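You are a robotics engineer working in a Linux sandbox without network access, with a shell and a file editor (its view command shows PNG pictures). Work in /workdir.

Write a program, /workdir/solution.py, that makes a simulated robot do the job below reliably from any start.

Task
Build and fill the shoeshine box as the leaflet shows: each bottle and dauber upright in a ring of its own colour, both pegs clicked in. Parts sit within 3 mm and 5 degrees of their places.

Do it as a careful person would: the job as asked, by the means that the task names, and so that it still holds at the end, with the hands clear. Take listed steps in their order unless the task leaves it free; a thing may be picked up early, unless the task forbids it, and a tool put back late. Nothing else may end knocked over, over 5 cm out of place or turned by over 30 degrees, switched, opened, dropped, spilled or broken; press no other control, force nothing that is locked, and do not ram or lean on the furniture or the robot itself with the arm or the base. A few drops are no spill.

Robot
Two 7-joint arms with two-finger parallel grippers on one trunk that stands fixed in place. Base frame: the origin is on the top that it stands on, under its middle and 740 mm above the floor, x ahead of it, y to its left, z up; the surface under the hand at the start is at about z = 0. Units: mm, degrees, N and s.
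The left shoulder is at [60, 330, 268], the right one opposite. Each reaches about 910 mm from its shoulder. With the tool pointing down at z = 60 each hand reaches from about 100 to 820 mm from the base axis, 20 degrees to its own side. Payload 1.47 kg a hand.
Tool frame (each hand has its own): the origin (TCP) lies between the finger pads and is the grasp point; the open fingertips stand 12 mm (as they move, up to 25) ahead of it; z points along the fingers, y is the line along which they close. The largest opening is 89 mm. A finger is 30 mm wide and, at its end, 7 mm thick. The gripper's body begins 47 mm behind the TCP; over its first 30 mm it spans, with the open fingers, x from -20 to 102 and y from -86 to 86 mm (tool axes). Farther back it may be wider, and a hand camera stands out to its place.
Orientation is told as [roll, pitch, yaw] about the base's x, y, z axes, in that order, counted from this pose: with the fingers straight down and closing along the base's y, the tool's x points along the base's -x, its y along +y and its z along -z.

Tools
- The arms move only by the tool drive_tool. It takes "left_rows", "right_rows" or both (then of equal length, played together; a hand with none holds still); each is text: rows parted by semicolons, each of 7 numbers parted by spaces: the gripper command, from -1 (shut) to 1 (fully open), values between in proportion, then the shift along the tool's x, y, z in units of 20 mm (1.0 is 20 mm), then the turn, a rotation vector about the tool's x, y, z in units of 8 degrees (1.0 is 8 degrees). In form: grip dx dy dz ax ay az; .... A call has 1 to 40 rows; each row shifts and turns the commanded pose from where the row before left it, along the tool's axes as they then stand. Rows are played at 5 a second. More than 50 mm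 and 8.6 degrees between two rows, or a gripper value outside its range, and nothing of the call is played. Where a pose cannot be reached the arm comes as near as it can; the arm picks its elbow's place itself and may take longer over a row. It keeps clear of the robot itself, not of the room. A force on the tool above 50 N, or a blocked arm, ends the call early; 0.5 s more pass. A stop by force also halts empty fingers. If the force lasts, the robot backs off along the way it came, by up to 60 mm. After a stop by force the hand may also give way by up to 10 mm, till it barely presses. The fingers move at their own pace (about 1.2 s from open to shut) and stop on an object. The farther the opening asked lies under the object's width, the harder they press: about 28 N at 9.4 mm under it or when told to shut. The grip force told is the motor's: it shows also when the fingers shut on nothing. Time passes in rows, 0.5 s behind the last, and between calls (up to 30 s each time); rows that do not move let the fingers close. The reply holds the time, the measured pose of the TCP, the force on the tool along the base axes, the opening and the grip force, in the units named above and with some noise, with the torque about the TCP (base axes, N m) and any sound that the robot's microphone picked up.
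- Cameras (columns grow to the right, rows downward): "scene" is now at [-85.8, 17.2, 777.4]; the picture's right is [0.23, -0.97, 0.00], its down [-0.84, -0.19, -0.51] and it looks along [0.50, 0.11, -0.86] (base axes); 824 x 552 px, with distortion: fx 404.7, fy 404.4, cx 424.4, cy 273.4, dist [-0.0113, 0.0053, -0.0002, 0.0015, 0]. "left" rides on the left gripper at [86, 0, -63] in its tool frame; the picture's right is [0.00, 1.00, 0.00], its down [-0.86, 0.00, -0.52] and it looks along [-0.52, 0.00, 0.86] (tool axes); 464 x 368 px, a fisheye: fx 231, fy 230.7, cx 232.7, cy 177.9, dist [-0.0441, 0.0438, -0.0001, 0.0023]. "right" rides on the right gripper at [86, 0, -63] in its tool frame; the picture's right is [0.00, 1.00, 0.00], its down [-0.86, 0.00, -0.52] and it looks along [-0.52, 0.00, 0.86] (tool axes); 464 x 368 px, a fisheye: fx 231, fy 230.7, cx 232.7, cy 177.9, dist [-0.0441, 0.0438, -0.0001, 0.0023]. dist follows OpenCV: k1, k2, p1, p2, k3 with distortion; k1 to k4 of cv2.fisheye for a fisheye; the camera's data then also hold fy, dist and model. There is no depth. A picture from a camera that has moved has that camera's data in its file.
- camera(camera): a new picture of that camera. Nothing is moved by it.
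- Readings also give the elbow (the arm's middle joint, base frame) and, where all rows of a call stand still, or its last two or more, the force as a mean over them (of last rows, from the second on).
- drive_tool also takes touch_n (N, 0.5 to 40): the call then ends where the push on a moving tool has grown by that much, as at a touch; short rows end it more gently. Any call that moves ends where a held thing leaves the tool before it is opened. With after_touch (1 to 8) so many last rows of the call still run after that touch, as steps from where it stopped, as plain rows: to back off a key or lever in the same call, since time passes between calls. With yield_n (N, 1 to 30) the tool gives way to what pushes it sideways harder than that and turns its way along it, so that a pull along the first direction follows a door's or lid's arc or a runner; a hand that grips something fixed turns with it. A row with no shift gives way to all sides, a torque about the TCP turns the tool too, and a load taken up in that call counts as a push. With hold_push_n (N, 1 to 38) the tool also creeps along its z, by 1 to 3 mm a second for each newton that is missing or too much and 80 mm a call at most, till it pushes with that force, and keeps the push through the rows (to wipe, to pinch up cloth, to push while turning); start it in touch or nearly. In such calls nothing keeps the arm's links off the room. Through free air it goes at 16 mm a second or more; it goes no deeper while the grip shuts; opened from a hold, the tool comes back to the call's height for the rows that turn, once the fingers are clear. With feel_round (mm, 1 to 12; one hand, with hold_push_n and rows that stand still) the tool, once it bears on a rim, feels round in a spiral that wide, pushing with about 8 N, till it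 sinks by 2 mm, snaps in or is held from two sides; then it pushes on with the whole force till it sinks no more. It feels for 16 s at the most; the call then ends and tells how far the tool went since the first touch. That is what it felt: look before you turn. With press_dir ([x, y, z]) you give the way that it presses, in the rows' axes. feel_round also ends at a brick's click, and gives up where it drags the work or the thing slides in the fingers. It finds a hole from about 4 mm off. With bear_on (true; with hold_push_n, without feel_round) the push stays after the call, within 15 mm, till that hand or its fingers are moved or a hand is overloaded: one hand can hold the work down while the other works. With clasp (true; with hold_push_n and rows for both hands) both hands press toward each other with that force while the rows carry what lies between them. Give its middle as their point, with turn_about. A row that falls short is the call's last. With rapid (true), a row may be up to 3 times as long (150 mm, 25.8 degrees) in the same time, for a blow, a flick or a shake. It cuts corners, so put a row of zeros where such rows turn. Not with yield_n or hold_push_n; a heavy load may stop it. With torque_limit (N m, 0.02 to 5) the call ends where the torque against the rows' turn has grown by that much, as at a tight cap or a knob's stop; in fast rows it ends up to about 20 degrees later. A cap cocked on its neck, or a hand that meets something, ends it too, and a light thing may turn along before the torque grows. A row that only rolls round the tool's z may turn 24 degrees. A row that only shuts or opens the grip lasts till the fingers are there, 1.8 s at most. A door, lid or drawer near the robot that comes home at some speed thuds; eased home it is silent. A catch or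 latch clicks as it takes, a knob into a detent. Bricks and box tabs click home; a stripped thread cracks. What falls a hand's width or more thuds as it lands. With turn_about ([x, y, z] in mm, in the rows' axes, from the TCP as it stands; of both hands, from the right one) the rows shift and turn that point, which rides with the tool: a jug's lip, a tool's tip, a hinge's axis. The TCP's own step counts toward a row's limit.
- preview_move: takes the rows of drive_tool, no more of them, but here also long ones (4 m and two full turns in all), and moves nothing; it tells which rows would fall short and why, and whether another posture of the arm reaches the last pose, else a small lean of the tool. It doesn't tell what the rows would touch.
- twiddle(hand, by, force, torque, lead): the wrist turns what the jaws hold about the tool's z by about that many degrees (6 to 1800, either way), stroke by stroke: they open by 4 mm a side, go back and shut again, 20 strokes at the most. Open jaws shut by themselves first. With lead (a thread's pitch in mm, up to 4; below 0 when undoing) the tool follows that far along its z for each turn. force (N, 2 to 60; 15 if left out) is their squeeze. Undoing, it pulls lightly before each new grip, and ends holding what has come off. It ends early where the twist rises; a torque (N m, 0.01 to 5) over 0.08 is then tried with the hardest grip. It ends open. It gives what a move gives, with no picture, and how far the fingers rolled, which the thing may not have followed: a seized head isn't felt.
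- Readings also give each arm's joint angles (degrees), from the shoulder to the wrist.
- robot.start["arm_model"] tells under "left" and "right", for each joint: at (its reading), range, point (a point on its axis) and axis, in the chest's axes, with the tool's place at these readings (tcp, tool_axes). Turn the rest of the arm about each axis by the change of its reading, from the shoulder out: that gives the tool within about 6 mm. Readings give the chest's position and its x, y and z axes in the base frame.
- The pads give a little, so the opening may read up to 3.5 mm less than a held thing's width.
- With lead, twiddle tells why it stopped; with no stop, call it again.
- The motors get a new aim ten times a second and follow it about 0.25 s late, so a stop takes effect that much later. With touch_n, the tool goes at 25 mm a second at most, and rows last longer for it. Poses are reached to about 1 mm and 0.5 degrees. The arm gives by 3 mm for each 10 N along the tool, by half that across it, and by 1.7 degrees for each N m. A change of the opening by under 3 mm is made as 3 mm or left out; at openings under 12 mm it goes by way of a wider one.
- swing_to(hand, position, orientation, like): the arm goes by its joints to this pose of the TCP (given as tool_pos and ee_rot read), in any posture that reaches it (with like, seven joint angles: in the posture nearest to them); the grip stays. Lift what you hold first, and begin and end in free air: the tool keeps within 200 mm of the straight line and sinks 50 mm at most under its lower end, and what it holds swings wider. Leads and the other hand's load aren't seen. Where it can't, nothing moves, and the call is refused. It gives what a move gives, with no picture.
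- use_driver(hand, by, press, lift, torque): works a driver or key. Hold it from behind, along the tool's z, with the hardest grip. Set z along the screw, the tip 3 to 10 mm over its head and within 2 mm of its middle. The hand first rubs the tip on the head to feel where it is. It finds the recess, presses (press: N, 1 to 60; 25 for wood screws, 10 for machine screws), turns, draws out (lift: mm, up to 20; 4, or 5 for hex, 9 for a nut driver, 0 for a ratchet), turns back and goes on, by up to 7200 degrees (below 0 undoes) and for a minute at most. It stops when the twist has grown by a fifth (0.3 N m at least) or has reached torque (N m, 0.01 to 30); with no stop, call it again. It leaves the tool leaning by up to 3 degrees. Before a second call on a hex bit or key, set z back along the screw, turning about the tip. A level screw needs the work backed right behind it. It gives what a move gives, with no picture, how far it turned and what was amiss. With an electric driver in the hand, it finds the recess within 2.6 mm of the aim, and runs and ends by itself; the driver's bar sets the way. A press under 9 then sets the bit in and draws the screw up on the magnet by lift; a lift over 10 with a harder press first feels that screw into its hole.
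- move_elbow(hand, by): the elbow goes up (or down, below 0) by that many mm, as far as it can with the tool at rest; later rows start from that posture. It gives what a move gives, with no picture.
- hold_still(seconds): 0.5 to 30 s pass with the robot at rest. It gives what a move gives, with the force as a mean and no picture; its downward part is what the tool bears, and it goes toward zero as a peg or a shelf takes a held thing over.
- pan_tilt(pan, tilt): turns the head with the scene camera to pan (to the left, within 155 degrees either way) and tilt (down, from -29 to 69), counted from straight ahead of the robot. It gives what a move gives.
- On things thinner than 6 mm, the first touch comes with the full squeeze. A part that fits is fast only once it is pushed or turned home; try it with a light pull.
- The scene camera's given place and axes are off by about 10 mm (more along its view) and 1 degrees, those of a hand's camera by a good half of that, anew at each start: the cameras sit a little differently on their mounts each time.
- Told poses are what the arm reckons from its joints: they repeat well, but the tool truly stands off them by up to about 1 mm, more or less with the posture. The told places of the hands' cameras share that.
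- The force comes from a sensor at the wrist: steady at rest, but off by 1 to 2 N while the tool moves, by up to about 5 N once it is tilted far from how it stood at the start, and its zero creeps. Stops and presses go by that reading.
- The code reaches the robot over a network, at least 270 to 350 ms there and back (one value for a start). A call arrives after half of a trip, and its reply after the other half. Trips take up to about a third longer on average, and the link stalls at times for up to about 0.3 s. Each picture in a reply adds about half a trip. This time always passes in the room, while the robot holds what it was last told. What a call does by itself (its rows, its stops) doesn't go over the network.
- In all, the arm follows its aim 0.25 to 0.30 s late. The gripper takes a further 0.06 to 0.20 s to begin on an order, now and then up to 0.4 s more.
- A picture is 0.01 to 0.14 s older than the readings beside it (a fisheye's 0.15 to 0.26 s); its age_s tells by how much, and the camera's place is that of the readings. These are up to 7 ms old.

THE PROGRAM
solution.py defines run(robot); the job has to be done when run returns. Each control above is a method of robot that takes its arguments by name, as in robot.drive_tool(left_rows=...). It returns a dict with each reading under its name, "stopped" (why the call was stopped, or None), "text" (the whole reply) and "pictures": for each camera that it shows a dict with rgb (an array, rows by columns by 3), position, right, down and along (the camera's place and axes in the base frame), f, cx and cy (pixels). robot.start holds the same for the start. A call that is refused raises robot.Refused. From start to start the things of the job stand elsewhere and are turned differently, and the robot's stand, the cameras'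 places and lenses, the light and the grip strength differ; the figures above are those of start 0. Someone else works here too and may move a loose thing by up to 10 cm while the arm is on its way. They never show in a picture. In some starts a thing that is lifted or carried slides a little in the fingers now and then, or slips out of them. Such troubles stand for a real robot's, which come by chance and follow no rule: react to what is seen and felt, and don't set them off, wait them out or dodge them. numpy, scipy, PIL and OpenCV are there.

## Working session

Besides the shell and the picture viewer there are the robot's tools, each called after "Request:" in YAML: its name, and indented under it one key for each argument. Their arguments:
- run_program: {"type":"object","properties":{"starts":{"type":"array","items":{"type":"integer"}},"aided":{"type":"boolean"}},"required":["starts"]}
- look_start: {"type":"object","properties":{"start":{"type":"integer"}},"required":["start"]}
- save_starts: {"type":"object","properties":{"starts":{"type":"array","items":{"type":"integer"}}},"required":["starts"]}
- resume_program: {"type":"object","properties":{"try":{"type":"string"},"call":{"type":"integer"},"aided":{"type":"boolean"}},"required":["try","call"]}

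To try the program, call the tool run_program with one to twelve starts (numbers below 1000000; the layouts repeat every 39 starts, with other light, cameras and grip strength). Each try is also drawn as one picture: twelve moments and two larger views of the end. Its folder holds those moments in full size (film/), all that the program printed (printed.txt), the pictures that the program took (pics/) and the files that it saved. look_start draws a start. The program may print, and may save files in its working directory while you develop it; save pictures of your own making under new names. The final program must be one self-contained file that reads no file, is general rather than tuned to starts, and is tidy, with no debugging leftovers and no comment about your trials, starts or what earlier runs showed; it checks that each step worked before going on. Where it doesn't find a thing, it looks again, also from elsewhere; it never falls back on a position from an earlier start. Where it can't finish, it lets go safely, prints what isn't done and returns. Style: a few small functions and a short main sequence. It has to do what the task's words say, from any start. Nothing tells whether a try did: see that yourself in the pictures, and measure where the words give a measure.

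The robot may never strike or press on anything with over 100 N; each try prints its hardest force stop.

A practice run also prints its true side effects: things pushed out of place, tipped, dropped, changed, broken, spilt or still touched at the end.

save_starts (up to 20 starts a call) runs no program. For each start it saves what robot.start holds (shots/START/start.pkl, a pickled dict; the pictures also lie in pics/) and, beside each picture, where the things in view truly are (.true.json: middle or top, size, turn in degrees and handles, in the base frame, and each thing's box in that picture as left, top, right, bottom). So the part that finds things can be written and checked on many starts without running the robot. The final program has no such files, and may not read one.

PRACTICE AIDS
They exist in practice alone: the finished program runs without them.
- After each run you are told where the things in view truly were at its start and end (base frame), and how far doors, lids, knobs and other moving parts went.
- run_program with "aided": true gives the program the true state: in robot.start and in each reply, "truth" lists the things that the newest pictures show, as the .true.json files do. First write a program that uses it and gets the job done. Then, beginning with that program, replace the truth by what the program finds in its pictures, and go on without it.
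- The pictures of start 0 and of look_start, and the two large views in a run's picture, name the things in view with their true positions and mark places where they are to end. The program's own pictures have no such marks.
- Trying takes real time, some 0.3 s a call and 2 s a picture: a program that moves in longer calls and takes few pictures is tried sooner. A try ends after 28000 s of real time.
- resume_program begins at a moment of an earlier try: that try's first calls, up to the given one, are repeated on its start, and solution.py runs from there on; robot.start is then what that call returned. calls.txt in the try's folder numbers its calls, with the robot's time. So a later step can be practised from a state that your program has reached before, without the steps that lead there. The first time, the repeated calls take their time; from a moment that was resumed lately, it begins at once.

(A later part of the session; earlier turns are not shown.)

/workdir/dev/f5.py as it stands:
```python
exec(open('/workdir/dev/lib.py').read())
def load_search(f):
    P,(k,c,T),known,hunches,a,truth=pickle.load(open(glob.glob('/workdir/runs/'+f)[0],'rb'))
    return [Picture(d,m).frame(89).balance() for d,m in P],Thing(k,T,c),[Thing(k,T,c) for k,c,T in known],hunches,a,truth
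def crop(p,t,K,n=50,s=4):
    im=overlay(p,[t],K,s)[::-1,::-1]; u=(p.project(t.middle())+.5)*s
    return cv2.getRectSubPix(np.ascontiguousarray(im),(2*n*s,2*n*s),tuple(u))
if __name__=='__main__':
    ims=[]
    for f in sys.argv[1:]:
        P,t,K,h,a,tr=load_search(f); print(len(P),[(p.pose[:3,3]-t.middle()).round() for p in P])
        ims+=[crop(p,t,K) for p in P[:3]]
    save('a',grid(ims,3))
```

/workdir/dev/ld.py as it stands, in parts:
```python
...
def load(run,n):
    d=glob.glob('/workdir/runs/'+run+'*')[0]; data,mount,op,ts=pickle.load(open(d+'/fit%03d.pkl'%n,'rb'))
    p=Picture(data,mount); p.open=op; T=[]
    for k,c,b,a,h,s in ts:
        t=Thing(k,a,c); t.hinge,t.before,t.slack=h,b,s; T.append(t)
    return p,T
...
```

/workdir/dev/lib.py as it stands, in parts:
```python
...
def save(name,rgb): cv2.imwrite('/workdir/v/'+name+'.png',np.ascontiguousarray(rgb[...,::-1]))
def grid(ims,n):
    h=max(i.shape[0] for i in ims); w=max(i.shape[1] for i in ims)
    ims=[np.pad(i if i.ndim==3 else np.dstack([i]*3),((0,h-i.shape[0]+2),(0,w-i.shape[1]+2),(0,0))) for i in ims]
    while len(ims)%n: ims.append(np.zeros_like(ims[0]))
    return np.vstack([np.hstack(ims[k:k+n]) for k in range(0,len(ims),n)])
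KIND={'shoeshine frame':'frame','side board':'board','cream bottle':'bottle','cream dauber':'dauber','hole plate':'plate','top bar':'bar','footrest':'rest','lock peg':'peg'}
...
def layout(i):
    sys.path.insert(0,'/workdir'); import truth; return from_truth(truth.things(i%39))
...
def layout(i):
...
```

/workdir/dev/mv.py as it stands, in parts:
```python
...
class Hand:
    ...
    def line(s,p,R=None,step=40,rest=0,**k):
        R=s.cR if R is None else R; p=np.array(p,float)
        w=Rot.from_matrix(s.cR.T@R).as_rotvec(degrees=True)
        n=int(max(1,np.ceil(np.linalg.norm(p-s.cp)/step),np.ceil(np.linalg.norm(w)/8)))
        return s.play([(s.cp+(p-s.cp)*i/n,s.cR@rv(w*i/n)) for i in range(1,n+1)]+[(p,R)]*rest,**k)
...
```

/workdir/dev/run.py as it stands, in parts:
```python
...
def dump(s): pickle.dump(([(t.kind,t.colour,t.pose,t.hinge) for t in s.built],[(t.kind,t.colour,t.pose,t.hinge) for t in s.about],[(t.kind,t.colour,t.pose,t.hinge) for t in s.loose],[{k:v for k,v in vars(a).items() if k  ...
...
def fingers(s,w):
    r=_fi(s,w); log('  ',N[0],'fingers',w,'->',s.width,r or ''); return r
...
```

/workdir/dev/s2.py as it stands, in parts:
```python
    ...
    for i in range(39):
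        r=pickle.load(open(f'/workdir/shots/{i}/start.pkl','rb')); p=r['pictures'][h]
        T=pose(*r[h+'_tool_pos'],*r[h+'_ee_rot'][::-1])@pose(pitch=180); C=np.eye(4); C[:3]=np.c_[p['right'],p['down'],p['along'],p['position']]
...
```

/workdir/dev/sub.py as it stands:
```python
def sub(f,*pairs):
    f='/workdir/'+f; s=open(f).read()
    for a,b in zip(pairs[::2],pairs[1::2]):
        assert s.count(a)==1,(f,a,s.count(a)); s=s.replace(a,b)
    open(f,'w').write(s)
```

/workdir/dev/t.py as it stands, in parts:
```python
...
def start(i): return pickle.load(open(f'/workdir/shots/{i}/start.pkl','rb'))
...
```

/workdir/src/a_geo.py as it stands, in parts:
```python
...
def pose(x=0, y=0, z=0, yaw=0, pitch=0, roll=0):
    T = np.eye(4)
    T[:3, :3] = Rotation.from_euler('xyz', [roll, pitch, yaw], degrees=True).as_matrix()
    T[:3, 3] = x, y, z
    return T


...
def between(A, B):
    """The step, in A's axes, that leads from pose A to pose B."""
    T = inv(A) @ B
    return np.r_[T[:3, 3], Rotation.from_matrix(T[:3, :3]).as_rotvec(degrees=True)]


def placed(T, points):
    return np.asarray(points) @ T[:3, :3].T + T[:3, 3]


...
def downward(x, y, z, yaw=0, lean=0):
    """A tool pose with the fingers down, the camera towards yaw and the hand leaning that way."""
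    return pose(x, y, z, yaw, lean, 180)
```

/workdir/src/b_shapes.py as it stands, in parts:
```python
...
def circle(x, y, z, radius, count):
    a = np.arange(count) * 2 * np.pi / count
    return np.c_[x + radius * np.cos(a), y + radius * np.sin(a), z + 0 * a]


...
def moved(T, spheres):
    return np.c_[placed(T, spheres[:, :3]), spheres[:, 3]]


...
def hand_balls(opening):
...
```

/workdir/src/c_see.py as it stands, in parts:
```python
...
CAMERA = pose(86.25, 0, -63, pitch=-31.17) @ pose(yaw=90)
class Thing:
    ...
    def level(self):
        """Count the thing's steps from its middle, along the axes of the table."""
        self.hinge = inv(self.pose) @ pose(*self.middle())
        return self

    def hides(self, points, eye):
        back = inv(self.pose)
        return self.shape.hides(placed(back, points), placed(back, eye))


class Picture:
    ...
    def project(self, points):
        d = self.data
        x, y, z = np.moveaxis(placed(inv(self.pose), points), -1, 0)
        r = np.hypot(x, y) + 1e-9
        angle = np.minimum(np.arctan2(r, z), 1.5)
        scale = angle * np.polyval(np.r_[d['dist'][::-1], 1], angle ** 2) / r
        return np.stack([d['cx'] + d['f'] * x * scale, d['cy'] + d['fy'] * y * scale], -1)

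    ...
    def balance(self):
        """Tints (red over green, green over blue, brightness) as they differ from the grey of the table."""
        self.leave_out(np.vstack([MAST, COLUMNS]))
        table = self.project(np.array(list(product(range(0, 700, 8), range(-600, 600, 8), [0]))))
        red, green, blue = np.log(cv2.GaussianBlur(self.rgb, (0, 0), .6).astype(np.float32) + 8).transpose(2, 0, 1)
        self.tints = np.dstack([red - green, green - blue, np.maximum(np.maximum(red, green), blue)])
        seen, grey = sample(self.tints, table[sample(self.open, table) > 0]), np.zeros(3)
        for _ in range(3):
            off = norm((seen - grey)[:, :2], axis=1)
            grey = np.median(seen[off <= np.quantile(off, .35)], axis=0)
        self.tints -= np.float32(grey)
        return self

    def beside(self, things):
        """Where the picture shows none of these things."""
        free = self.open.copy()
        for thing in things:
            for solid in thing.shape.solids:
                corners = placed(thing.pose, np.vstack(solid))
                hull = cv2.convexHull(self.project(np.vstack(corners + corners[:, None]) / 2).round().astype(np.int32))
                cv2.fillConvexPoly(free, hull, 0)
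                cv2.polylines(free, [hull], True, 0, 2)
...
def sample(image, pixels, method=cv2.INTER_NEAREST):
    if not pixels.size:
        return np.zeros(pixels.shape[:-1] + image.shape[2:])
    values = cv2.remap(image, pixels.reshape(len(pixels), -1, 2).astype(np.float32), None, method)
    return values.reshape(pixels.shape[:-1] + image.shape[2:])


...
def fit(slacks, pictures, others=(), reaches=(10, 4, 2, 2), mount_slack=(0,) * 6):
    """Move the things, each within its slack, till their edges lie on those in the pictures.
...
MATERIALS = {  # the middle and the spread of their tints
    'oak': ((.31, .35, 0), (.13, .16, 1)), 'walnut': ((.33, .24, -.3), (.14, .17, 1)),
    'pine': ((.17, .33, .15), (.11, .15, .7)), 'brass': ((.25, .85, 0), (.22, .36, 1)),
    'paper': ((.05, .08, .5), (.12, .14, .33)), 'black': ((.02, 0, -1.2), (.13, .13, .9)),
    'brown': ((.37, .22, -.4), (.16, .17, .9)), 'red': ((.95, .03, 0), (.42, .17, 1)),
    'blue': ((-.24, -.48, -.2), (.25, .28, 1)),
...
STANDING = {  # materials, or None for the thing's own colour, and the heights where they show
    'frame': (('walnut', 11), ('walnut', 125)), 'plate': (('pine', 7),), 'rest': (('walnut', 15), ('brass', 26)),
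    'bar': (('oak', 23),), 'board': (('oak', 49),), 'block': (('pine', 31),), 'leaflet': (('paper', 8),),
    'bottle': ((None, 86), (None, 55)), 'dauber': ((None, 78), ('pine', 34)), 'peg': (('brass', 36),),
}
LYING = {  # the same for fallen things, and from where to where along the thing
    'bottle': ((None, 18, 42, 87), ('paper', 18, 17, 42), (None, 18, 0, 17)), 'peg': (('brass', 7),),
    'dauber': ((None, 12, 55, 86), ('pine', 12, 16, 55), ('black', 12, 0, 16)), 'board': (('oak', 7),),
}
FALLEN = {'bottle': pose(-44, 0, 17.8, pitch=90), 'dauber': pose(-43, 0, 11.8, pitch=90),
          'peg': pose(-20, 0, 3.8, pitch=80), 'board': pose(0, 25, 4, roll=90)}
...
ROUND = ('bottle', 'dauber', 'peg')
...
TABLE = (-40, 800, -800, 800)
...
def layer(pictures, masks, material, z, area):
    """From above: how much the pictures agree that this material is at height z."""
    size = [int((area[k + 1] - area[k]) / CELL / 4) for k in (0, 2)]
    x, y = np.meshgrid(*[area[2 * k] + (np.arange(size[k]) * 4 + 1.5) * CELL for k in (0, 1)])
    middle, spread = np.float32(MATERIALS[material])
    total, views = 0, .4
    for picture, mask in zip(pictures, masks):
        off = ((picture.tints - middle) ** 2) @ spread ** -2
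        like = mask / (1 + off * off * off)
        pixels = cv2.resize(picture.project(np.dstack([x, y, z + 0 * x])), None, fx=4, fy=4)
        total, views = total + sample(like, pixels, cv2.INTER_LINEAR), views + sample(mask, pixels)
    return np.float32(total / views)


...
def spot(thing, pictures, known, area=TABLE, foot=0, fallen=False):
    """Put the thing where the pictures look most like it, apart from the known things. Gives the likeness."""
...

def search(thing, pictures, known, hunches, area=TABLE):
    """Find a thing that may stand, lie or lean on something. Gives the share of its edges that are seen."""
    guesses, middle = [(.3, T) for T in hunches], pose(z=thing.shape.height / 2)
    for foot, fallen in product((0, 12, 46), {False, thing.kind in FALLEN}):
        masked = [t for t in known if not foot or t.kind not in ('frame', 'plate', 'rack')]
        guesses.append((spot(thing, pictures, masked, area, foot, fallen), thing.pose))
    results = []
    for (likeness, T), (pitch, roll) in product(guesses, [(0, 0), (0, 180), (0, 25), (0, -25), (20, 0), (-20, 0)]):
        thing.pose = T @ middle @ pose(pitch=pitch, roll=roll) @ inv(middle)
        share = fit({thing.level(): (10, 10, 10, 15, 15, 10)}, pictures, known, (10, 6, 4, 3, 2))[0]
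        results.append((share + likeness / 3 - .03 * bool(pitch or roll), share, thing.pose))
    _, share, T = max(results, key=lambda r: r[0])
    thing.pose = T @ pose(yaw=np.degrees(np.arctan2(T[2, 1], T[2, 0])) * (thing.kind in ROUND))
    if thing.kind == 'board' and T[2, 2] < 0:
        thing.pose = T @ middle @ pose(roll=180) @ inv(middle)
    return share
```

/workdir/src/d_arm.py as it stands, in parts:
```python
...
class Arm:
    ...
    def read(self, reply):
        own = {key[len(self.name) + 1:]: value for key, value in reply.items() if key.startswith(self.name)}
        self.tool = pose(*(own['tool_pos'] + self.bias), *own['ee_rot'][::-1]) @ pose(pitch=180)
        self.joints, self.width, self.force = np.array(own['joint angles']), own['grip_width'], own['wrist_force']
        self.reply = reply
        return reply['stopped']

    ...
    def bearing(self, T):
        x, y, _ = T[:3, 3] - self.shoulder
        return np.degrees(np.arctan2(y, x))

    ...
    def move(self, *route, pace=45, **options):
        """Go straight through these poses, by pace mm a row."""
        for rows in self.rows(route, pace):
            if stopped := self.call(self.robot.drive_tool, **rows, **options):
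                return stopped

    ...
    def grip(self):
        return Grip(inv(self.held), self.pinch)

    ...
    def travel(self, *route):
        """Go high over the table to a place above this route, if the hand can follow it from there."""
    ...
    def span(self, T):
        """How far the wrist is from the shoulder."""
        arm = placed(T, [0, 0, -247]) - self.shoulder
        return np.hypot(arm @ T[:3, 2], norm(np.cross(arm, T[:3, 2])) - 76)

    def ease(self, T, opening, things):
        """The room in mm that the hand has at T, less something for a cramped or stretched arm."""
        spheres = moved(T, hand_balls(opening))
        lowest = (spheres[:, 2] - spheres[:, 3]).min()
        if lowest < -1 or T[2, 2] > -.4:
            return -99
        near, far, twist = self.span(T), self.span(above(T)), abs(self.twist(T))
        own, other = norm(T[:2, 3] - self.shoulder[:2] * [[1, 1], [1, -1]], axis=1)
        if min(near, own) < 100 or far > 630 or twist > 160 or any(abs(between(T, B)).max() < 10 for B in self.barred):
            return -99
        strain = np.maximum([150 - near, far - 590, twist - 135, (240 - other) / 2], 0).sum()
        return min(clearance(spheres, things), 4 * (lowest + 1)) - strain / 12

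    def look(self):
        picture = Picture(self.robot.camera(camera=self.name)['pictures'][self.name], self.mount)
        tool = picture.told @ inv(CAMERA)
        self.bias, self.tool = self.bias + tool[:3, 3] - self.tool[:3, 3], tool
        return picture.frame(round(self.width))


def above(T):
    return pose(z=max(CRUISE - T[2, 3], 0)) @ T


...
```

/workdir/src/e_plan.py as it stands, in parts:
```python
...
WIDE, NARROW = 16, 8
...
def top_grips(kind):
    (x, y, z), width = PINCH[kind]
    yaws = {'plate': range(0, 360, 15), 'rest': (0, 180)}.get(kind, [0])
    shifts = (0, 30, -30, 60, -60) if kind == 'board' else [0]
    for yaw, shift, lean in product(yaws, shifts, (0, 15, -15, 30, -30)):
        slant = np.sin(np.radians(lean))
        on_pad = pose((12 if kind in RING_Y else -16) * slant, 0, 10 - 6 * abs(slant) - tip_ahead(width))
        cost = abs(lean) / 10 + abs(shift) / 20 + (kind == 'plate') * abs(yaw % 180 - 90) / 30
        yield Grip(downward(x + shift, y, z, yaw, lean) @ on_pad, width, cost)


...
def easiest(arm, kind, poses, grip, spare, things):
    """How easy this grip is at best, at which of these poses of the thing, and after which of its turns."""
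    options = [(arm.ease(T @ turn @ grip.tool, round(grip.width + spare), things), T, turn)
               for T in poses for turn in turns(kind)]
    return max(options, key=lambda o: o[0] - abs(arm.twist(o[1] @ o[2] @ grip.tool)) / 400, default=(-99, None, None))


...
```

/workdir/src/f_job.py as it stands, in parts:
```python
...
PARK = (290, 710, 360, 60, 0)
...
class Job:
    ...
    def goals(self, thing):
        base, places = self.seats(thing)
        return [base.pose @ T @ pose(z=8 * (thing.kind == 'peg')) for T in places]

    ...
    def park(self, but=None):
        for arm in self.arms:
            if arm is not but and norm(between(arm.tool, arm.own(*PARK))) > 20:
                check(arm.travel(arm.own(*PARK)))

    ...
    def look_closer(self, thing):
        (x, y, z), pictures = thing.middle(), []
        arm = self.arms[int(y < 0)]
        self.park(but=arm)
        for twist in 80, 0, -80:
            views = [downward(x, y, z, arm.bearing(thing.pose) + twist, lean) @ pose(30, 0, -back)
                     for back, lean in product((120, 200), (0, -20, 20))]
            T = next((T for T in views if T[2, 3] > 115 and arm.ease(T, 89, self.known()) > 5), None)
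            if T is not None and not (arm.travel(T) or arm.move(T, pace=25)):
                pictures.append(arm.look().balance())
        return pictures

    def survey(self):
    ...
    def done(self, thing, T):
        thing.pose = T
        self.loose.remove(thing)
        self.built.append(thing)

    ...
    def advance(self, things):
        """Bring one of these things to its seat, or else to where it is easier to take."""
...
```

View /workdir/v/a.png

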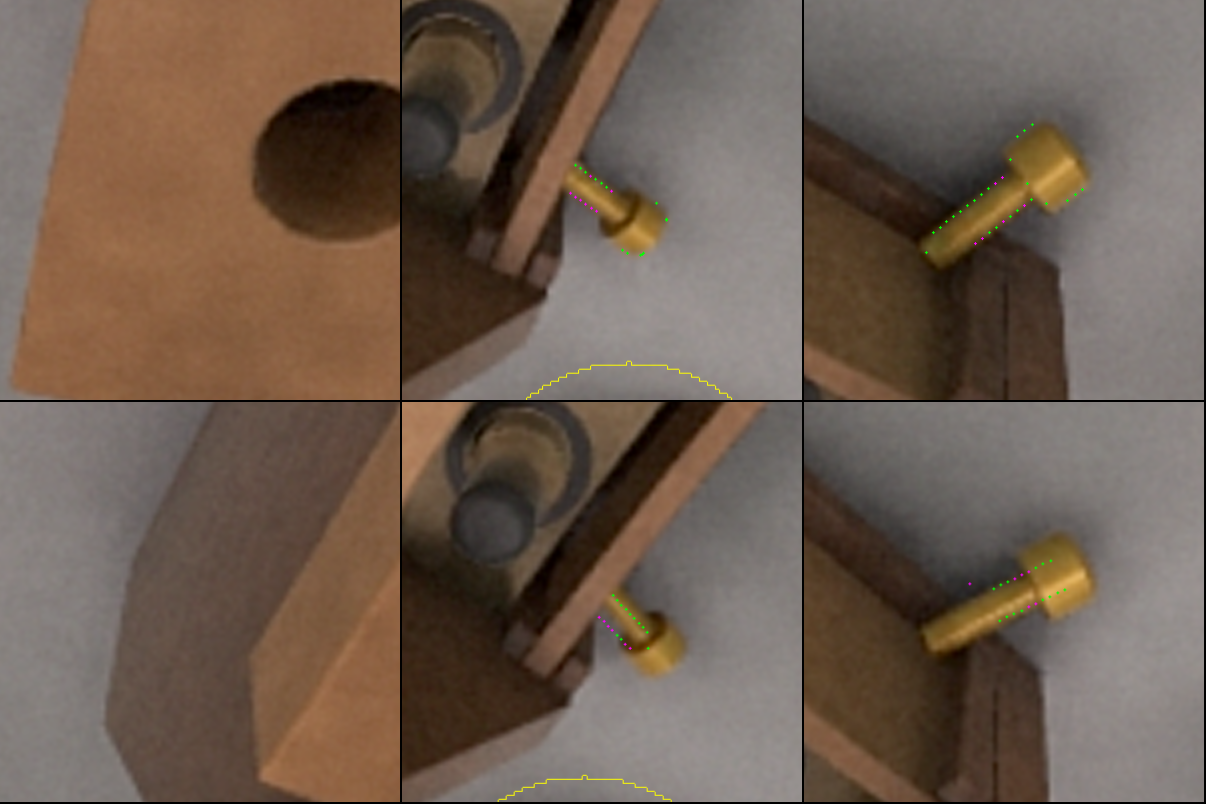

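```bash
cd /workdir && cat > dev/f6.py <<'E'
__name__='x'; exec(open('/workdir/dev/f5.py').read())
def cover(thing,pictures,known):
    inside=band=0; ni=nb=1
    for p in pictures:
        like=np.max([resemblance(p,m or thing.colour) for m,*_ in STANDING[thing.kind]+LYING.get(thing.kind,())],axis=0)
        own=p.open-p.beside([thing]); ring=(cv2.dilate(own,np.ones((7,7),np.uint8))-own)*p.open
        inside+=(like*own).sum(); ni+=own.sum(); band+=(like*ring).sum(); nb+=ring.sum()
    return inside/ni-band/nb
def resemblance(p,m):
    c=p.__dict__.setdefault('c',{})
    if m not in c:
        middle,spread=np.float32(MATERIALS[m]); off=((p.tints-middle)**2)@spread**-2; c[m]=1/(1+off**3)
    return c[m]
def run1(f,variants):
    P,thing,known,hunches,a,tr=load_search(f); area=a[0] if a else TABLE
    o=min([o for o in tr if KIND.get(o['name'])==thing.kind],key=lambda o:norm(o['centre']-thing.middle()))
    guesses, middle = [(.3, T) for T in hunches], pose(z=thing.shape.height / 2)
    for foot, fallen in product((0, 12, 46), {False, thing.kind in FALLEN}):
        masked = [t for t in known if not foot or t.kind not in ('frame', 'plate', 'rack')]
        guesses.append((spot(thing, P, masked, area, foot, fallen), thing.pose))
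    s=f[-28:]
    for re in variants:
        R=[]
        for (likeness, T), (pitch, roll) in product(guesses, [(0, 0), (0, 180), (0, 25), (0, -25), (20, 0), (-20, 0)]):
            thing.pose = T @ middle @ pose(pitch=pitch, roll=roll) @ inv(middle)
            share = fit({thing.level(): (10, 10, 10, 15, 15, 10)}, P, known, re)[0]
            low=placed(thing.pose,thing.shape.lines[:,:3])[:,2].min()
            R.append((share,likeness,cover(thing,P,known),low,bool(pitch or roll),norm(thing.middle()-o['centre']),np.degrees(np.arccos(thing.pose[2,2]))-o['tilt']))
        R=np.array(R)
        for sc in (R[:,0]+R[:,1]/3-.03*R[:,4], R[:,0]+R[:,2]+np.minimum(R[:,3]+1.5,0)/20):
            r=R[sc.argmax()]; s+=' | q%.2f c%.2f e%.1f t%.0f'%(r[0],r[2],r[5],r[6])
    print(s,flush=True)
for f in sys.argv[1:]: run1(f,[(10,6,4,3,2),(10,6,4,4,4)])
E
python3 dev/f6.py $(cd runs; ls 027_start3/search{730,816,870,924,978,1032,1086,1140}_peg.pkl 027_start3/search{346,503,165}* 027_start12/search139* 027_start3/search110_board.pkl)
```

```text
12/search139_blackdauber.pkl | q0.68 c0.20 e2.1 t0 | q0.68 c0.20 e2.1 t0 | q0.65 c0.20 e2.0 t1 | q0.66 c0.20 e2.0 t1
27_start3/search1032_peg.pkl | q0.81 c0.41 e3.5 t-1 | q0.81 c0.41 e3.5 t-1 | q0.76 c0.41 e3.5 t-3 | q0.79 c0.41 e3.5 t-2
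27_start3/search1086_peg.pkl | q0.76 c0.42 e4.1 t-6 | q0.77 c0.42 e2.3 t-2 | q0.75 c0.42 e3.1 t-2 | q0.77 c0.42 e3.0 t-2
7_start3/search110_board.pkl | q0.95 c0.28 e1.2 t0 | q0.95 c0.28 e1.2 t0 | q0.86 c0.12 e370.8 t45 | q0.75 c0.29 e2.1 t0
27_start3/search1140_peg.pkl | q0.77 c0.32 e7.9 t-15 | q0.77 c0.34 e4.5 t-8 | q0.74 c0.33 e3.4 t-5 | q0.75 c0.33 e3.2 t-3
rt3/search165_bluebottle.pkl | q0.57 c0.61 e1.5 t1 | q0.58 c0.61 e1.4 t1 | q0.57 c0.61 e1.5 t1 | q0.58 c0.61 e1.5 t0
rt3/search346_bluebottle.pkl | q0.78 c0.65 e1.1 t0 | q0.78 c0.65 e1.1 t0 | q0.72 c0.66 e1.1 t0 | q0.72 c0.66 e1.1 t0
art3/search503_reddauber.pkl | q0.69 c0.15 e1.6 t0 | q0.71 c0.16 e1.6 t0 | q0.62 c0.15 e1.5 t1 | q0.63 c0.15 e1.5 t1
027_start3/search730_peg.pkl | q0.73 c0.35 e3.8 t-9 | q0.73 c0.35 e3.8 t-9 | q0.79 c0.35 e3.0 t-2 | q0.79 c0.35 e3.0 t-2
027_start3/search816_peg.pkl | q0.76 c0.16 e18.1 t-11 | q0.74 c0.33 e4.4 t-11 | q0.82 c0.16 e16.4 t-24 | q0.79 c0.32 e3.0 t-4
027_start3/search870_peg.pkl | q0.79 c0.42 e3.2 t-4 | q0.80 c0.43 e3.2 t-3 | q0.83 c0.43 e3.2 t-3 | q0.84 c0.43 e3.3 t-4
027_start3/search924_peg.pkl | q0.89 c0.39 e6.1 t-16 | q0.93 c0.39 e6.8 t-16 | q0.72 c0.40 e3.7 t-1 | q0.74 c0.41 e3.6 t-1
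027_start3/search978_peg.pkl | q0.84 c0.37 e8.9 t-19 | q0.84 c0.37 e8.9 t-19 | q0.67 c0.40 e3.0 t-2 | q0.71 c0.40 e3.0 t-2
```

```bash
cd /workdir && python3 - <<'E'
exec(open('/workdir/dev/sub.py').read())
sub('src/c_see.py',"""        self.tints -= np.float32(grey)
        return self
""","""        self.tints -= np.float32(grey)
        self.likes = {}
        return self

    def like(self, material):
        \"\"\"How much each pixel looks like this material.\"\"\"
        if material not in self.likes:
            middle, spread = np.float32(MATERIALS[material])
            self.likes[material] = 1 / (1 + (((self.tints - middle) ** 2) @ spread ** -2) ** 3)
        return self.likes[material]
""","""    middle, spread = np.float32(MATERIALS[material])
    total, views = 0, .4
    for picture, mask in zip(pictures, masks):
        off = ((picture.tints - middle) ** 2) @ spread ** -2
        like = mask / (1 + off * off * off)
        pixels = cv2.resize(picture.project(np.dstack([x, y, z + 0 * x])), None, fx=4, fy=4)
        total, views = total + sample(like, pixels, cv2.INTER_LINEAR), views + sample(mask, pixels)
""","""    total, views = 0, .4
    for picture, mask in zip(pictures, masks):
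        pixels = cv2.resize(picture.project(np.dstack([x, y, z + 0 * x])), None, fx=4, fy=4)
        total, views = total + sample(mask * picture.like(material), pixels, cv2.INTER_LINEAR), views + sample(mask, pixels)
""")
s=open('src/c_see.py').read()
s=s[:s.index("def search(")]+'''def cover(thing, pictures):
    """How much more the pictures show the thing's materials within its outline than just outside."""
    inside, outside = [0], [0]
    for picture in pictures:
        like = np.max([picture.like(m or thing.colour) for m, *_ in STANDING[thing.kind] + LYING.get(thing.kind, ())], axis=0)
        own = picture.open - picture.beside([thing])
        inside.append(like[own > 0])
        outside.append(like[cv2.dilate(own, np.ones((7, 7))) * picture.open > own])
    return np.hstack(inside).mean() - np.hstack(outside).mean()


def search(thing, pictures, known, hunches, area=TABLE):
    """Find a thing that may stand, lie or lean on something. Gives the share of its edges that are seen."""
    guesses, middle, results = list(hunches), pose(z=thing.shape.height / 2), []
    for foot, fallen in product((0, 12, 46), {False, thing.kind in FALLEN}):
        spot(thing, pictures, [t for t in known if not foot or t.kind not in ('frame', 'plate', 'rack')], area, foot, fallen)
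        guesses.append(thing.pose)
    for T, (pitch, roll) in product(guesses, [(0, 0), (0, 180), (0, 25), (0, -25), (20, 0), (-20, 0)]):
        thing.pose = T @ middle @ pose(pitch=pitch, roll=roll) @ inv(middle)
        share = fit({thing.level(): (10, 10, 10, 15, 15, 10)}, pictures, known, (10, 6, 4, 4))[0]
        sunk = max(0, -placed(thing.pose, thing.shape.lines[:, :3])[:, 2].min())
        results.append((share + cover(thing, pictures) - sunk / 25, share, pose(z=sunk) @ thing.pose))
    _, share, T = max(results, key=lambda r: r[0])
    thing.pose = T @ pose(yaw=np.degrees(np.arctan2(T[2, 1], T[2, 0])) * (thing.kind in ROUND))
    if thing.kind == 'board' and T[2, 2] < 0:
        thing.pose = T @ middle @ pose(roll=180) @ inv(middle)
    return share
'''
open('src/c_see.py','w').write(s)
sub('src/f_job.py',"""        (x, y, z), pictures = thing.middle(), []
        arm = self.arms[int(y < 0)]
        self.park(but=arm)
        for twist in 80, 0, -80:
            views = [downward(x, y, z, arm.bearing(thing.pose) + twist, lean) @ pose(30, 0, -back)
                     for back, lean in product((120, 200), (0, -20, 20))]
            T = next((T for T in views if T[2, 3] > 115 and arm.ease(T, 89, self.known()) > 5), None)
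            if T is not None and not (arm.travel(T) or arm.move(T, pace=25)):
                pictures.append(arm.look().balance())
        return pictures
""","""        def clear(T):
            hidden = any(t.hides(middle[None], (T @ CAMERA)[:3, 3])[0] for t in self.known(thing))
            return not hidden and T[2, 3] > 115 and arm.ease(T, 89, self.known()) > 5

        middle, views = thing.middle(), []
        arm = self.arms[int(middle[1] < 0)]
        for twist in 120, 60, 0, -60, -120:
            views += [*filter(clear, (downward(*middle, arm.bearing(thing.pose) + twist, lean) @ pose(30, 0, -back)
                                      for back, lean in product((130, 200), (0, -20, 20))))][:1]
        self.park(but=arm)
        return [arm.look().balance() for T in views[::1 + len(views) // 5] if not (arm.travel(T) or arm.move(T, pace=25))]
""")
E
cat > solution.py <<'E'
exec(open('/workdir/dev/lib.py').read())
def run(robot):
    job=Job(robot); job.park(); L,R=job.arms; rng=np.random.default_rng(1); out=[]
    def prev(arm,T,w):
        arm.opening=w
        H=arm.tool.copy(); H[:3,:3]=T[:3,:3]
        def rows(route):
            s=[]
            for way in map(between,(arm.tool,*route),route):
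                s.append(' '.join(f'{v:.5f}' for v in (w/44.5-1,*way[:3]/20,*way[3:]/8)))
            return {arm.name+'_rows':'; '.join(s)}
        r=robot.preview_move(**rows([H,above(T),T])); return r['text']
    R.travel(downward(380,-330,305,0,0))
    t0=time.time()
    for w,n in (24,330),(89,70):
        R.fingers(w)
        for k in range(n):
            r=rng.uniform(100,230); z=rng.choice([28,58,88]); tw=rng.uniform(-150,150); lean=rng.choice([0,0,15,-15,30,-30,-45,-60]); b=rng.uniform(-25,25)
            T=downward(60+r*np.cos(np.radians(b)),-330+r*np.sin(np.radians(b)),z,b+tw,lean)
            out.append(('R',w,r,z,tw,lean,b,T,prev(R,T,w)))
    print(time.time()-t0)
    for P in PARK,(60,760,360,90,0),(-100,700,360,110,0),(420,560,400,30,0),(300,850,200,65,0),(60,900,250,90,0):
        s=R.travel(R.own(*P)) or R.move(R.own(*P))
        if L.tool[1,3]>300: L.travel(downward(300,-50,305,-58,0)); L.fingers(24)
        res=''
        for x,y,lean in product((165,190,215,240),(-340,-290),(0,-15,-30)):
            T=downward(x,y,58,-90,lean); t=prev(L,T,24); out.append(('L',P,x,y,lean,t)); res+='.' if 'every row' in t else 'X'
        print(P,s,R.joints,res)
    pickle.dump(out,open('reach.pkl','wb'))
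E
```

```text
(no output)
```

Request:
run_program:
  starts: [12]

```text
start 12: the program ran to its end; ended at 273 s after 598 calls; force stops 0; side effects: none; picture: runs/028_start12/film.png
truly, at the start (base frame, mm): shoeshine frame middle [365.0, 28.0, 75.0], turned 99.0 degrees; side board middle [190.0, -340.0, 31.0], turned -90.0 degrees; side board middle [240.0, -340.0, 31.0], turned -90.0 degrees; cream bottle middle [217.0, 350.0, 44.0], turned -113.0 degrees; cream dauber middle [163.0, 19.0, 43.0], turned -105.0 degrees; cream bottle middle [165.0, 343.0, 44.0], turned 70.0 degrees; cream dauber middle [256.0, 253.0, 43.0], turned 36.0 degrees; cream bottle middle [197.0, 443.0, 44.0], turned -40.0 degrees; cream dauber middle [69.0, 167.0, 43.0], turned 113.0 degrees; cream bottle middle [80.0, 76.0, 44.0], turned 9.0 degrees; cream dauber middle [318.0, 446.0, 43.0], turned 95.0 degrees; hole plate middle [458.0, 316.0, 16.0], turned -157.0 degrees; top bar middle [300.0, -418.0, 19.0], turned -93.0 degrees; footrest middle [476.0, -295.0, 14.0], turned 180.0 degrees; lock peg middle [427.0, -381.0, 21.0], turned 83.0 degrees; lock peg middle [627.0, -339.0, 21.0], turned 114.0 degrees
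truly, at the end (base frame, mm): shoeshine frame middle [365.0, 28.0, 75.0], turned 99.0 degrees; side board middle [190.0, -340.0, 31.0], turned -90.0 degrees; side board middle [240.0, -340.0, 31.0], turned -90.0 degrees; cream bottle middle [217.0, 350.0, 44.0], turned -113.0 degrees; cream dauber middle [163.0, 19.0, 43.0], turned -105.0 degrees; cream bottle middle [165.0, 343.0, 44.0], turned 70.0 degrees; cream dauber middle [256.0, 253.0, 43.0], turned 36.0 degrees; cream bottle middle [197.0, 443.0, 44.0], turned -40.0 degrees; cream dauber middle [69.0, 167.0, 43.0], turned 113.0 degrees; cream bottle middle [80.0, 76.0, 44.0], turned 9.0 degrees; cream dauber middle [318.0, 446.0, 43.0], turned 95.0 degrees; hole plate middle [458.0, 316.0, 16.0], turned -157.0 degrees; top bar middle [300.0, -418.0, 19.0], turned -93.0 degrees; footrest middle [476.0, -295.0, 14.0], turned 180.0 degrees; lock peg middle [427.0, -381.0, 21.0], turned 83.0 degrees; lock peg middle [627.0, -339.0, 21.0], turned 114.0 degrees
348.12784028053284
(290, 710, 360, 60, 0) None [-57.   -6.3  -1.6 102.2  -0.3  84.3   1.2] XXXXXXXXXXXXXXXXXXX.XXXX
(60, 760, 360, 90, 0) None [-85.8  -9.5  -3.8 105.5  -0.8  83.6   0.5] XXXXXXXXXXXXXXXXXXXXXXX.
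(-100, 700, 360, 110, 0) None [-109.3  -14.3   -3.4  110.2   -0.9   84.    -2.5] XXXXXXXXXXXXXXXXXXXXXX..
(420, 560, 400, 30, 0) None [-32.4  -8.5  -0.4  98.1   0.1  90.3  -2.6] XXXXXXXXXXXXX...XXX.....
(300, 850, 200, 65, 0) None [-65.7  21.    0.6  94.6  -0.2  64.4   0.3] XXXXXXXXXXXXXXXXXXXXXXXX
(60, 900, 250, 90, 0) None [-85.2  19.   -5.8  89.    2.   72.4  -1.3] XXXXXXXXXXXXXXXXXXXXXXX.
```

```bash
cd /workdir; cat > dev/k1.py <<'E'
exec(open('/workdir/dev/lib.py').read())
import re,collections
class Fake: pass
r=Fake(); r.start=pickle.load(open(f'/workdir/shots/12/start.pkl','rb')); L,R=Arm(r,'left',1),Arm(r,'right',-1)
D=pickle.load(open('/workdir/runs/028_start12/reach.pkl','rb')); A=[d for d in D if d[0]=='R']
def why(t):
    m=re.search(r'short: row ([\d, ]+) \(row \d+: ([^;]*); short by ([\d.]+)',t); return ('ok',) if not m else (m[1].strip(),m[2][-22:])
if __name__=='__main__':
    print(collections.Counter(why(d[-1]) for d in A)); print(A[0][-1][:600]); print(R.model['range'])
    import matplotlib; matplotlib.use('Agg'); import matplotlib.pyplot as plt
    f,ax=plt.subplots(2,4,figsize=(18,9))
    for a,l in zip(ax.flat,(0,15,30,-15,-30,-45,-60)):
        for _,w,rr,z,tw,lean,b,T,t in A:
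            if lean==l: k=why(t); a.scatter(tw,rr,c='g' if k[0]=='ok' else 'r' if k[0]=='3' else 'b' if k[0].startswith('2') else 'k',marker={28:'v',58:'o',88:'^'}[z],s=70 if w==24 else 25)
        a.set_title(l); a.grid()
    plt.tight_layout(); plt.savefig('/workdir/v/a.png',dpi=80)
E
python3 dev/k1.py
```

```text
Counter({('ok',): 208, ('3', " meet the robot's body"): 99, ('3', '(1 is at the shoulder)'): 71, ('2, 3', " meet the robot's body"): 16, ('2, 3', '(1 is at the shoulder)'): 6})
every row is in reach
[[-175.0, 175.0], [-116.0, 118.0], [-175.0, 175.0], [-3.0, 181.0], [-175.0, 175.0], [-95.0, 178.0], [-175.0, 175.0]]Traceback (most recent call last):
  File "/workdir/dev/k1.py", line 10, in <module>
    import matplotlib; matplotlib.use('Agg'); import matplotlib.pyplot as plt
    ^^^^^^^^^^^^^^^^^
ModuleNotFoundError: No module named 'matplotlib'
```

View /workdir/v/a.png

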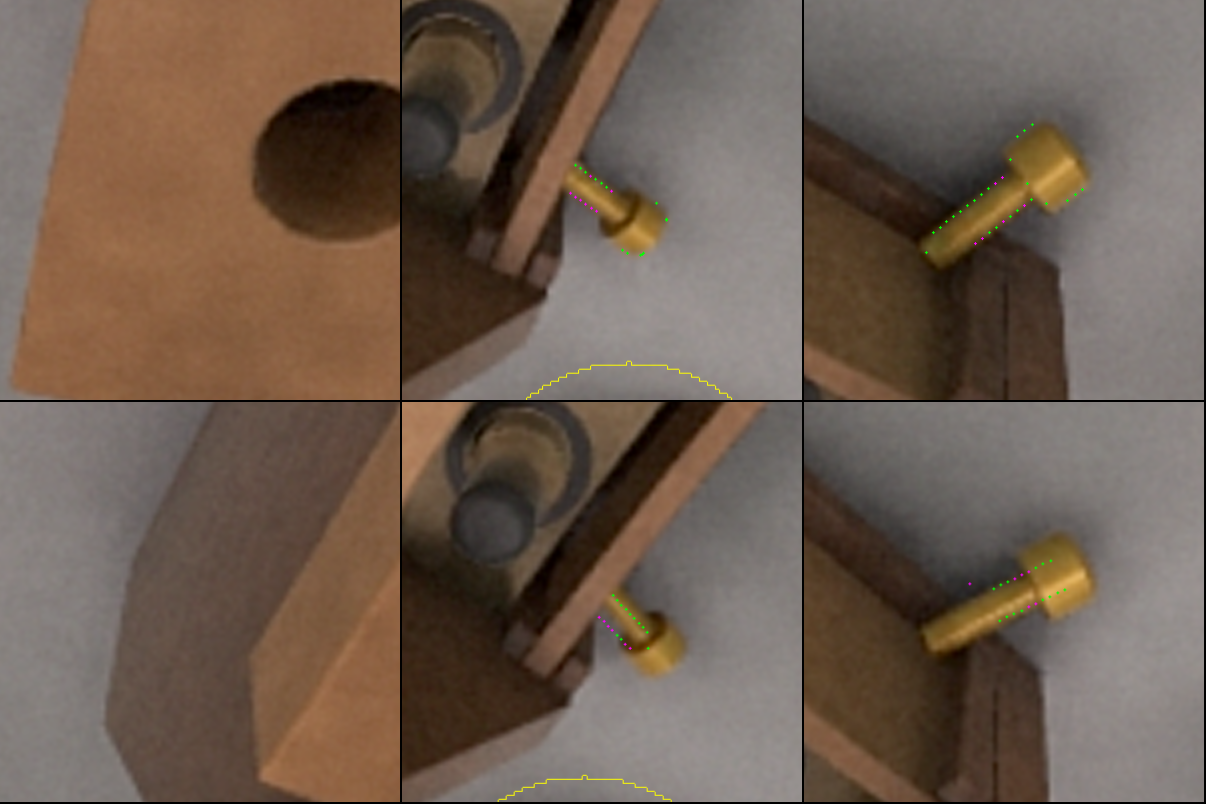

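```bash
cd /workdir && python3 - <<'E'
s=open('dev/k1.py').read()
s=s[:s.index("    import matplotlib")]+'''    print(collections.Counter(re.search(r'\\(row \\d+: ([^;]*);',d[-1])[1] for d in A if 'short' in d[-1]))
    ims=[]
    for l in (0,15,30,-15,-30,-45,-60):
        im=np.full((300,330,3),255,np.uint8)
        for y in range(100,231,20): cv2.line(im,(0,480-2*y),(330,480-2*y),(220,220,220)); cv2.putText(im,str(y),(0,480-2*y),0,.3,(0,0,0))
        for x in range(-150,151,50): cv2.line(im,(170+x,0),(170+x,300),(220,220,220))
        for _,w,rr,z,tw,lean,b,T,t in A:
            if lean==l:
                k=why(t); c=(0,170,0) if k[0]=='ok' else (255,0,0) if 'body' in k[1] else (0,0,255); p=(int(170+tw),int(480-2*rr))
                cv2.circle(im,p,{28:3,58:5,88:7}[z],c,-1 if w==24 else 1)
                if R.ease(T,24,[])>0: cv2.drawMarker(im,p,(0,0,0),cv2.MARKER_CROSS,6)
        cv2.putText(im,str(l),(150,295),0,.6,(0,0,0)); ims.append(im)
    save('a',grid(ims,4))
'''
open('dev/k1.py','w').write(s)
E
python3 dev/k1.py
```

```text
Counter({('ok',): 208, ('3', " meet the robot's body"): 99, ('3', '(1 is at the shoulder)'): 71, ('2, 3', " meet the robot's body"): 16, ('2, 3', '(1 is at the shoulder)'): 6})
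every row is in reach
[[-175.0, 175.0], [-116.0, 118.0], [-175.0, 175.0], [-3.0, 181.0], [-175.0, 175.0], [-95.0, 178.0], [-175.0, 175.0]]
Counter({"the arm would meet the robot's body": 115, 'joint 2, 4 at its end (1 is at the shoulder)': 71, 'joint 4 at its end (1 is at the shoulder)': 3, 'joint 4, 7 at its end (1 is at the shoulder)': 2, 'joint 2 at its end (1 is at the shoulder)': 1})
```

View /workdir/v/a.png

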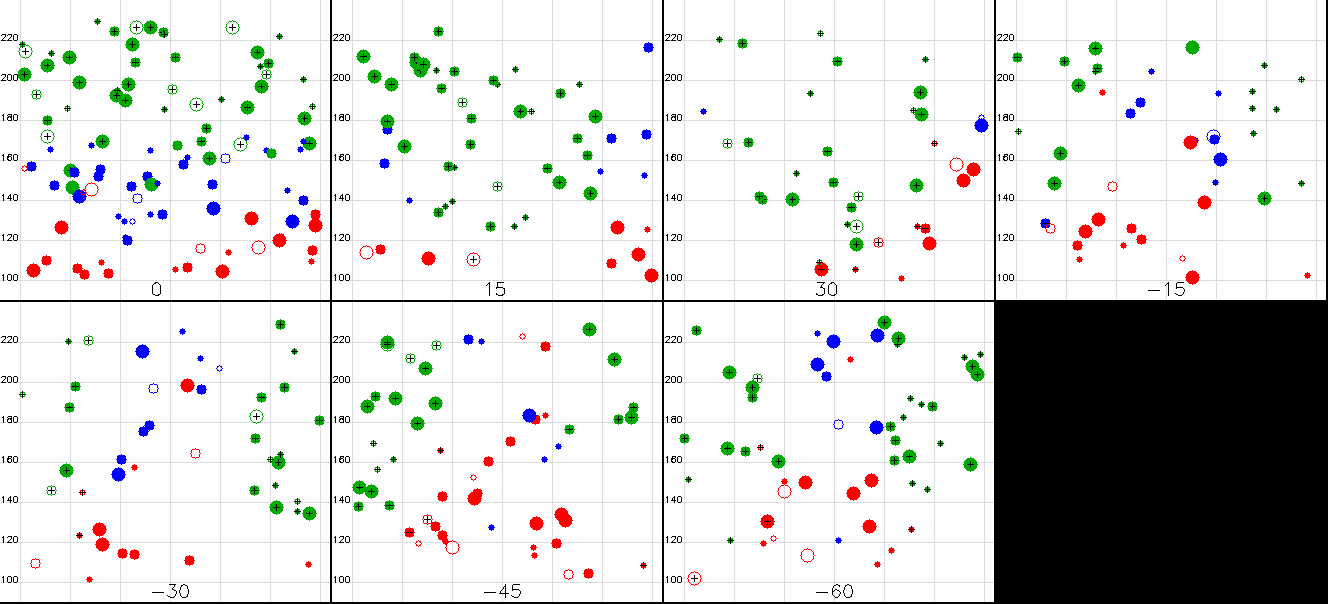

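```bash
cd /workdir && cat > dev/k2.py <<'E'
__name__='x'; exec(open('/workdir/dev/k1.py').read())
B=[(T,why(t)[0]=='ok','body' in why(t)[-1]) for _,w,rr,z,tw,lean,b,T,t in A if R.span(T)>100]
extra=[((191.4,-342.4,61.6),95,-30),((191.4,-338.2,61.6),-86,-30),((191.4,-370.6,59.1),107,-15),((191.4,-312.4,61.6),-98,30),((191.4,-312.4,61.6),82,-30),((191.4,-342.4,61.6),-85,30),((191.4,-372.4,61.6),-72,30),((191.4,-372.4,61.6),108,-30),((191.4,-308.2,61.6),-99,-30),((191.4,-308.2,61.6),81,30),((191.4,-338.2,61.6),94,30),((180,-263.9,30.6),36,-51)]
for p,tw,l in extra:
    B.append((downward(*p,R.bearing(pose(*p))+tw,l),False,True))
B.append((downward(191.4,-402.4,61.6,-90,30),True,False))
ok=np.array([b[1] for b in B]); body=np.array([b[2] for b in B]); print(len(B),ok.sum(),body.sum())
def feat(S):
    return np.array([(norm(moved(T,S)[:,:2]-R.shoulder[:2],axis=1)-S[:,3]).min() for T,_,_ in B])
def rep(n,f):
    best=min((((f[ok]<t).sum()+(f[body]>=t).sum()),t) for t in range(0,160,2))
    print(n,best,'ok min',np.sort(f[ok])[:8].round(),'bad max',np.sort(f[body])[::-1][:8].round())
rep('89',feat(hand_balls(89))); rep('24',feat(hand_balls(24)))
for z in (-20,-40,-60,-80,-100):
    rep('pt%d'%z,feat(np.array([[0,0,z,0]]))); 
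    for y in (20,40): rep(' y%d'%y,feat(np.array([[0,y,z,0],[0,-y,z,0]])))
print([ (round(R.span(T)),round(norm(T[:2,3]-R.shoulder[:2]))) for T,o,b in B if not o and not b])
E
python3 dev/k2.py
```

```text
249 204 44
89 (np.int64(16), 66) ok min [52. 56. 60. 60. 61. 62. 66. 67.] bad max [89. 80. 80. 77. 77. 75. 75. 74.]
24 (np.int64(12), 84) ok min [79. 82. 85. 85. 88. 88. 90. 90.] bad max [113. 107.  97.  96.  94.  92.  89.  88.]
pt-20 (np.int64(15), 136) ok min [118. 126. 127. 132. 132. 136. 136. 136.] bad max [167. 163. 160. 145. 141. 141. 140. 139.]
 y20 (np.int64(11), 116) ok min [107. 115. 119. 122. 122. 122. 124. 124.] bad max [147. 144. 142. 125. 124. 123. 123. 120.]
 y40 (np.int64(12), 106) ok min [ 90. 102. 103. 104. 104. 105. 107. 107.] bad max [127. 124. 124. 114. 109. 107. 105. 105.]
pt-40 (np.int64(11), 136) ok min [128. 133. 137. 137. 137. 139. 141. 142.] bad max [166. 161. 154. 145. 145. 145. 141. 138.]
 y20 (np.int64(9), 124) ok min [116. 122. 123. 124. 125. 125. 125. 126.] bad max [146. 141. 136. 128. 128. 125. 123. 122.]
 y40 (np.int64(16), 102) ok min [100. 104. 104. 105. 106. 106. 108. 109.] bad max [126. 124. 121. 117. 117. 116. 115. 113.]
pt-60 (np.int64(14), 136) ok min [137. 138. 141. 142. 142. 142. 142. 144.] bad max [166. 160. 150. 150. 150. 147. 145. 144.]
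 y20 (np.int64(14), 124) ok min [118. 123. 124. 125. 125. 126. 126. 128.] bad max [146. 140. 137. 136. 133. 133. 133. 131.]
 y40 (np.int64(18), 102) ok min [100. 103. 105. 105. 106. 109. 110. 112.] bad max [134. 132. 130. 127. 126. 123. 120. 117.]
pt-80 (np.int64(14), 146) ok min [133. 140. 144. 145. 146. 147. 147. 147.] bad max [166. 162. 161. 156. 155. 155. 150. 149.]
 y20 (np.int64(17), 128) ok min [114. 120. 126. 126. 128. 128. 130. 132.] bad max [154. 149. 146. 143. 142. 140. 139. 139.]
 y40 (np.int64(17), 110) ok min [ 94. 100. 106. 107. 108. 110. 112. 113.] bad max [149. 144. 144. 137. 132. 126. 126. 123.]
pt-100 (np.int64(18), 146) ok min [131. 140. 147. 147. 147. 149. 149. 150.] bad max [177. 169. 167. 165. 161. 161. 158. 154.]
 y20 (np.int64(19), 134) ok min [111. 120. 127. 128. 129. 130. 130. 131.] bad max [171. 162. 153. 149. 149. 147. 145. 145.]
 y40 (np.int64(20), 116) ok min [ 91. 100. 108. 109. 109. 110. 111. 116.] bad max [166. 158. 154. 147. 142. 135. 132. 130.]
[(105, 128)]
```

```bash
cd /workdir && python3 - <<'E'
exec(open('/workdir/dev/sub.py').read())
sub('src/d_arm.py',"""        own, other = norm(T[:2, 3] - self.shoulder[:2] * [[1, 1], [1, -1]], axis=1)
        if min(near, own) < 100 or far > 630 or twist > 160 or any(abs(between(T, B)).max() < 10 for B in self.barred):
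            return -99
        strain = np.maximum([150 - near, far - 590, twist - 135, (240 - other) / 2], 0).sum()
""","""        own, other = norm(placed(T, [0, 0, -40])[:2] - self.shoulder[:2] * [[1, 1], [1, -1]], axis=1)
        barred = any(abs(between(T, B)).max() < 10 for B in self.barred)
        if barred or near < 100 or far > 630 or twist > 160 or own < 128 or other < 190:
            return -99
        strain = np.maximum([150 - near, far - 590, twist - 135, 2 * (155 - own), 240 - other], 0).sum()
""")
sub('src/e_plan.py',"shifts = (0, 30, -30, 60, -60) if kind == 'board' else [0]\n    for yaw, shift, lean in product(yaws, shifts, (0, 15, -15, 30, -30)):",
"shifts = range(-90, 91, 30) if kind == 'board' else [0]\n    leans = range(-45, 46, 15) if kind in RING_Y else range(-30, 31, 15)\n    for yaw, shift, lean in product(yaws, shifts, leans):")
E
cat > dev/p1.py <<'E'
exec(open('/workdir/dev/lib.py').read())
class Fake: pass
def fake_job(i):
    r=Fake(); r.start=pickle.load(open(f'/workdir/shots/{i}/start.pkl','rb')); job=Job(r); T=layout(i)
    job.built=[t for t in T if t.kind=='frame']; job.loose=[t for t in T if t.kind!='frame']; job.about=[Thing('rack',t.pose) for t in T if t.kind=='board']
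    for t in job.loose:
        if t.kind=='peg': t.pose=pose(*t.pose[:2,3])
    job.s=''; job.park=lambda but=None:None
    def take(arm,thing,grip):
        T=thing.pose@grip.tool; arm.held,arm.pinch=inv(grip.tool),grip.width; job.e=arm.ease(T,round(grip.width+WIDE),job.known(thing)); job.g=grip; job.T=T
    def note(arm,thing,w,e,tag):
        lean=np.degrees(np.arcsin(-job.T[2,0])); own=norm(placed(job.T,[0,0,-40])[:2]-arm.shoulder[:2])
        if tag or min(e,job.e)<6 or abs(lean)>20 or own<150: job.s+=' %s%s%s:%.0f,%.0f'%(tag,thing.kind[:3],arm.name[0].upper(),job.e,e)+('/l%.0f'%lean if abs(lean)>1 else '')+('/o%.0f'%abs(job.g.tool[0,3]) if thing.kind=='board' and abs(job.g.tool[0,3])>15 else '')+('/r%.0f'%own if own<150 else '')
    def put(arm,thing):
        e,G,turn=easiest(arm,thing.kind,job.goals(thing),arm.grip(),NARROW,job.known(thing)); note(arm,thing,0,e,''); job.done(thing,G@turn)
    def set_down(arm,thing):
        for spots in job.standing_spots,job.lying_spots:
            e,G,turn=easiest(arm,thing.kind,spots(thing),arm.grip(),NARROW,job.known(thing))
            if e>0: break
        note(arm,thing,0,e,'RELAY-'); thing.pose=G@turn
    job.take,job.put,job.set_down=take,put,set_down
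    return job
if __name__=='__main__':
  for i in map(int,sys.argv[1:]) if sys.argv[1:] else range(39):
    job=fake_job(i); t0=time.time()
    for k in('board','plate','bottle','dauber','bar','peg','rest'):
        for n in range(10):
            todo=[t for t in job.loose if t.kind==k]
            if not todo: break
            try: job.advance(todo)
            except Failed as e: job.s+=' FAIL(%s %s)'%(todo[0],todo[0].pose[:2,3]); job.done(todo[0],job.goals(todo[0])[0])
    print(i,'%.0fs'%(time.time()-t0),job.s,flush=True)
E
(python3 dev/p1.py $(seq 0 19) > /tmp/a.txt &  python3 dev/p1.py $(seq 20 38) > /tmp/b.txt; wait); cat /tmp/a.txt /tmp/b.txt
```

```text
0 2s  dauL:6,5/l-45/r136
1 1s  pegR:4,12/l-30/r129
2 2s  dauL:7,12/l15/r132
3 3s  dauL:5,11/l15
4 2s  dauL:7,11/l15/r134 barR:4,12
5 2s  botL:9,10/l-30/r136
6 2s 
7 2s  boaR:10,12/l-30/r144 dauL:11,10/l30/r149
8 1s  botL:10,12/l15/r145
9 2s 
10 2s  botL:11,12/l15/r149
11 2s  boaR:10,12/l-30/r144 botL:9,10/l-30/r139 dauL:8,8/l30/r130
12 2s  boaR:6,12/l-30/r134 botL:12,12/l45
13 2s  botL:6,12/l15/r129 pegR:9,12/l30/r135
14 2s  dauL:9,11/l15/r142
15 1s 
16 2s  botL:9,10/l-30/r138 dauL:10,5/l45/r140
17 2s  barR:3,12
18 1s 
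19 2s 
20 2s 
21 2s  boaR:6,12/l-30/r134 dauL:12,10/l30
22 2s  dauL:7,11/l15/r130
23 2s  botL:11,12/l30/r150 pegR:12,10/l-30
24 2s 
25 2s 
26 2s 
27 2s 
28 2s  dauL:8,11/l15/r134
29 2s  boaR:10,12/l-30/r144 botL:11,12/l15/r147
30 2s 
31 2s  boaR:10,12/l-30/r144
32 2s 
33 2s  botL:12,12/l30 dauL:11,10/l30
34 2s  barR:3,12 pegR:12,11/l30
35 1s  botL:11,12/l30
36 2s  boaR:12,12/l-30 pegR:10,12/l30/r144
37 2s 
38 2s  botL:7,12/l15/r133
```

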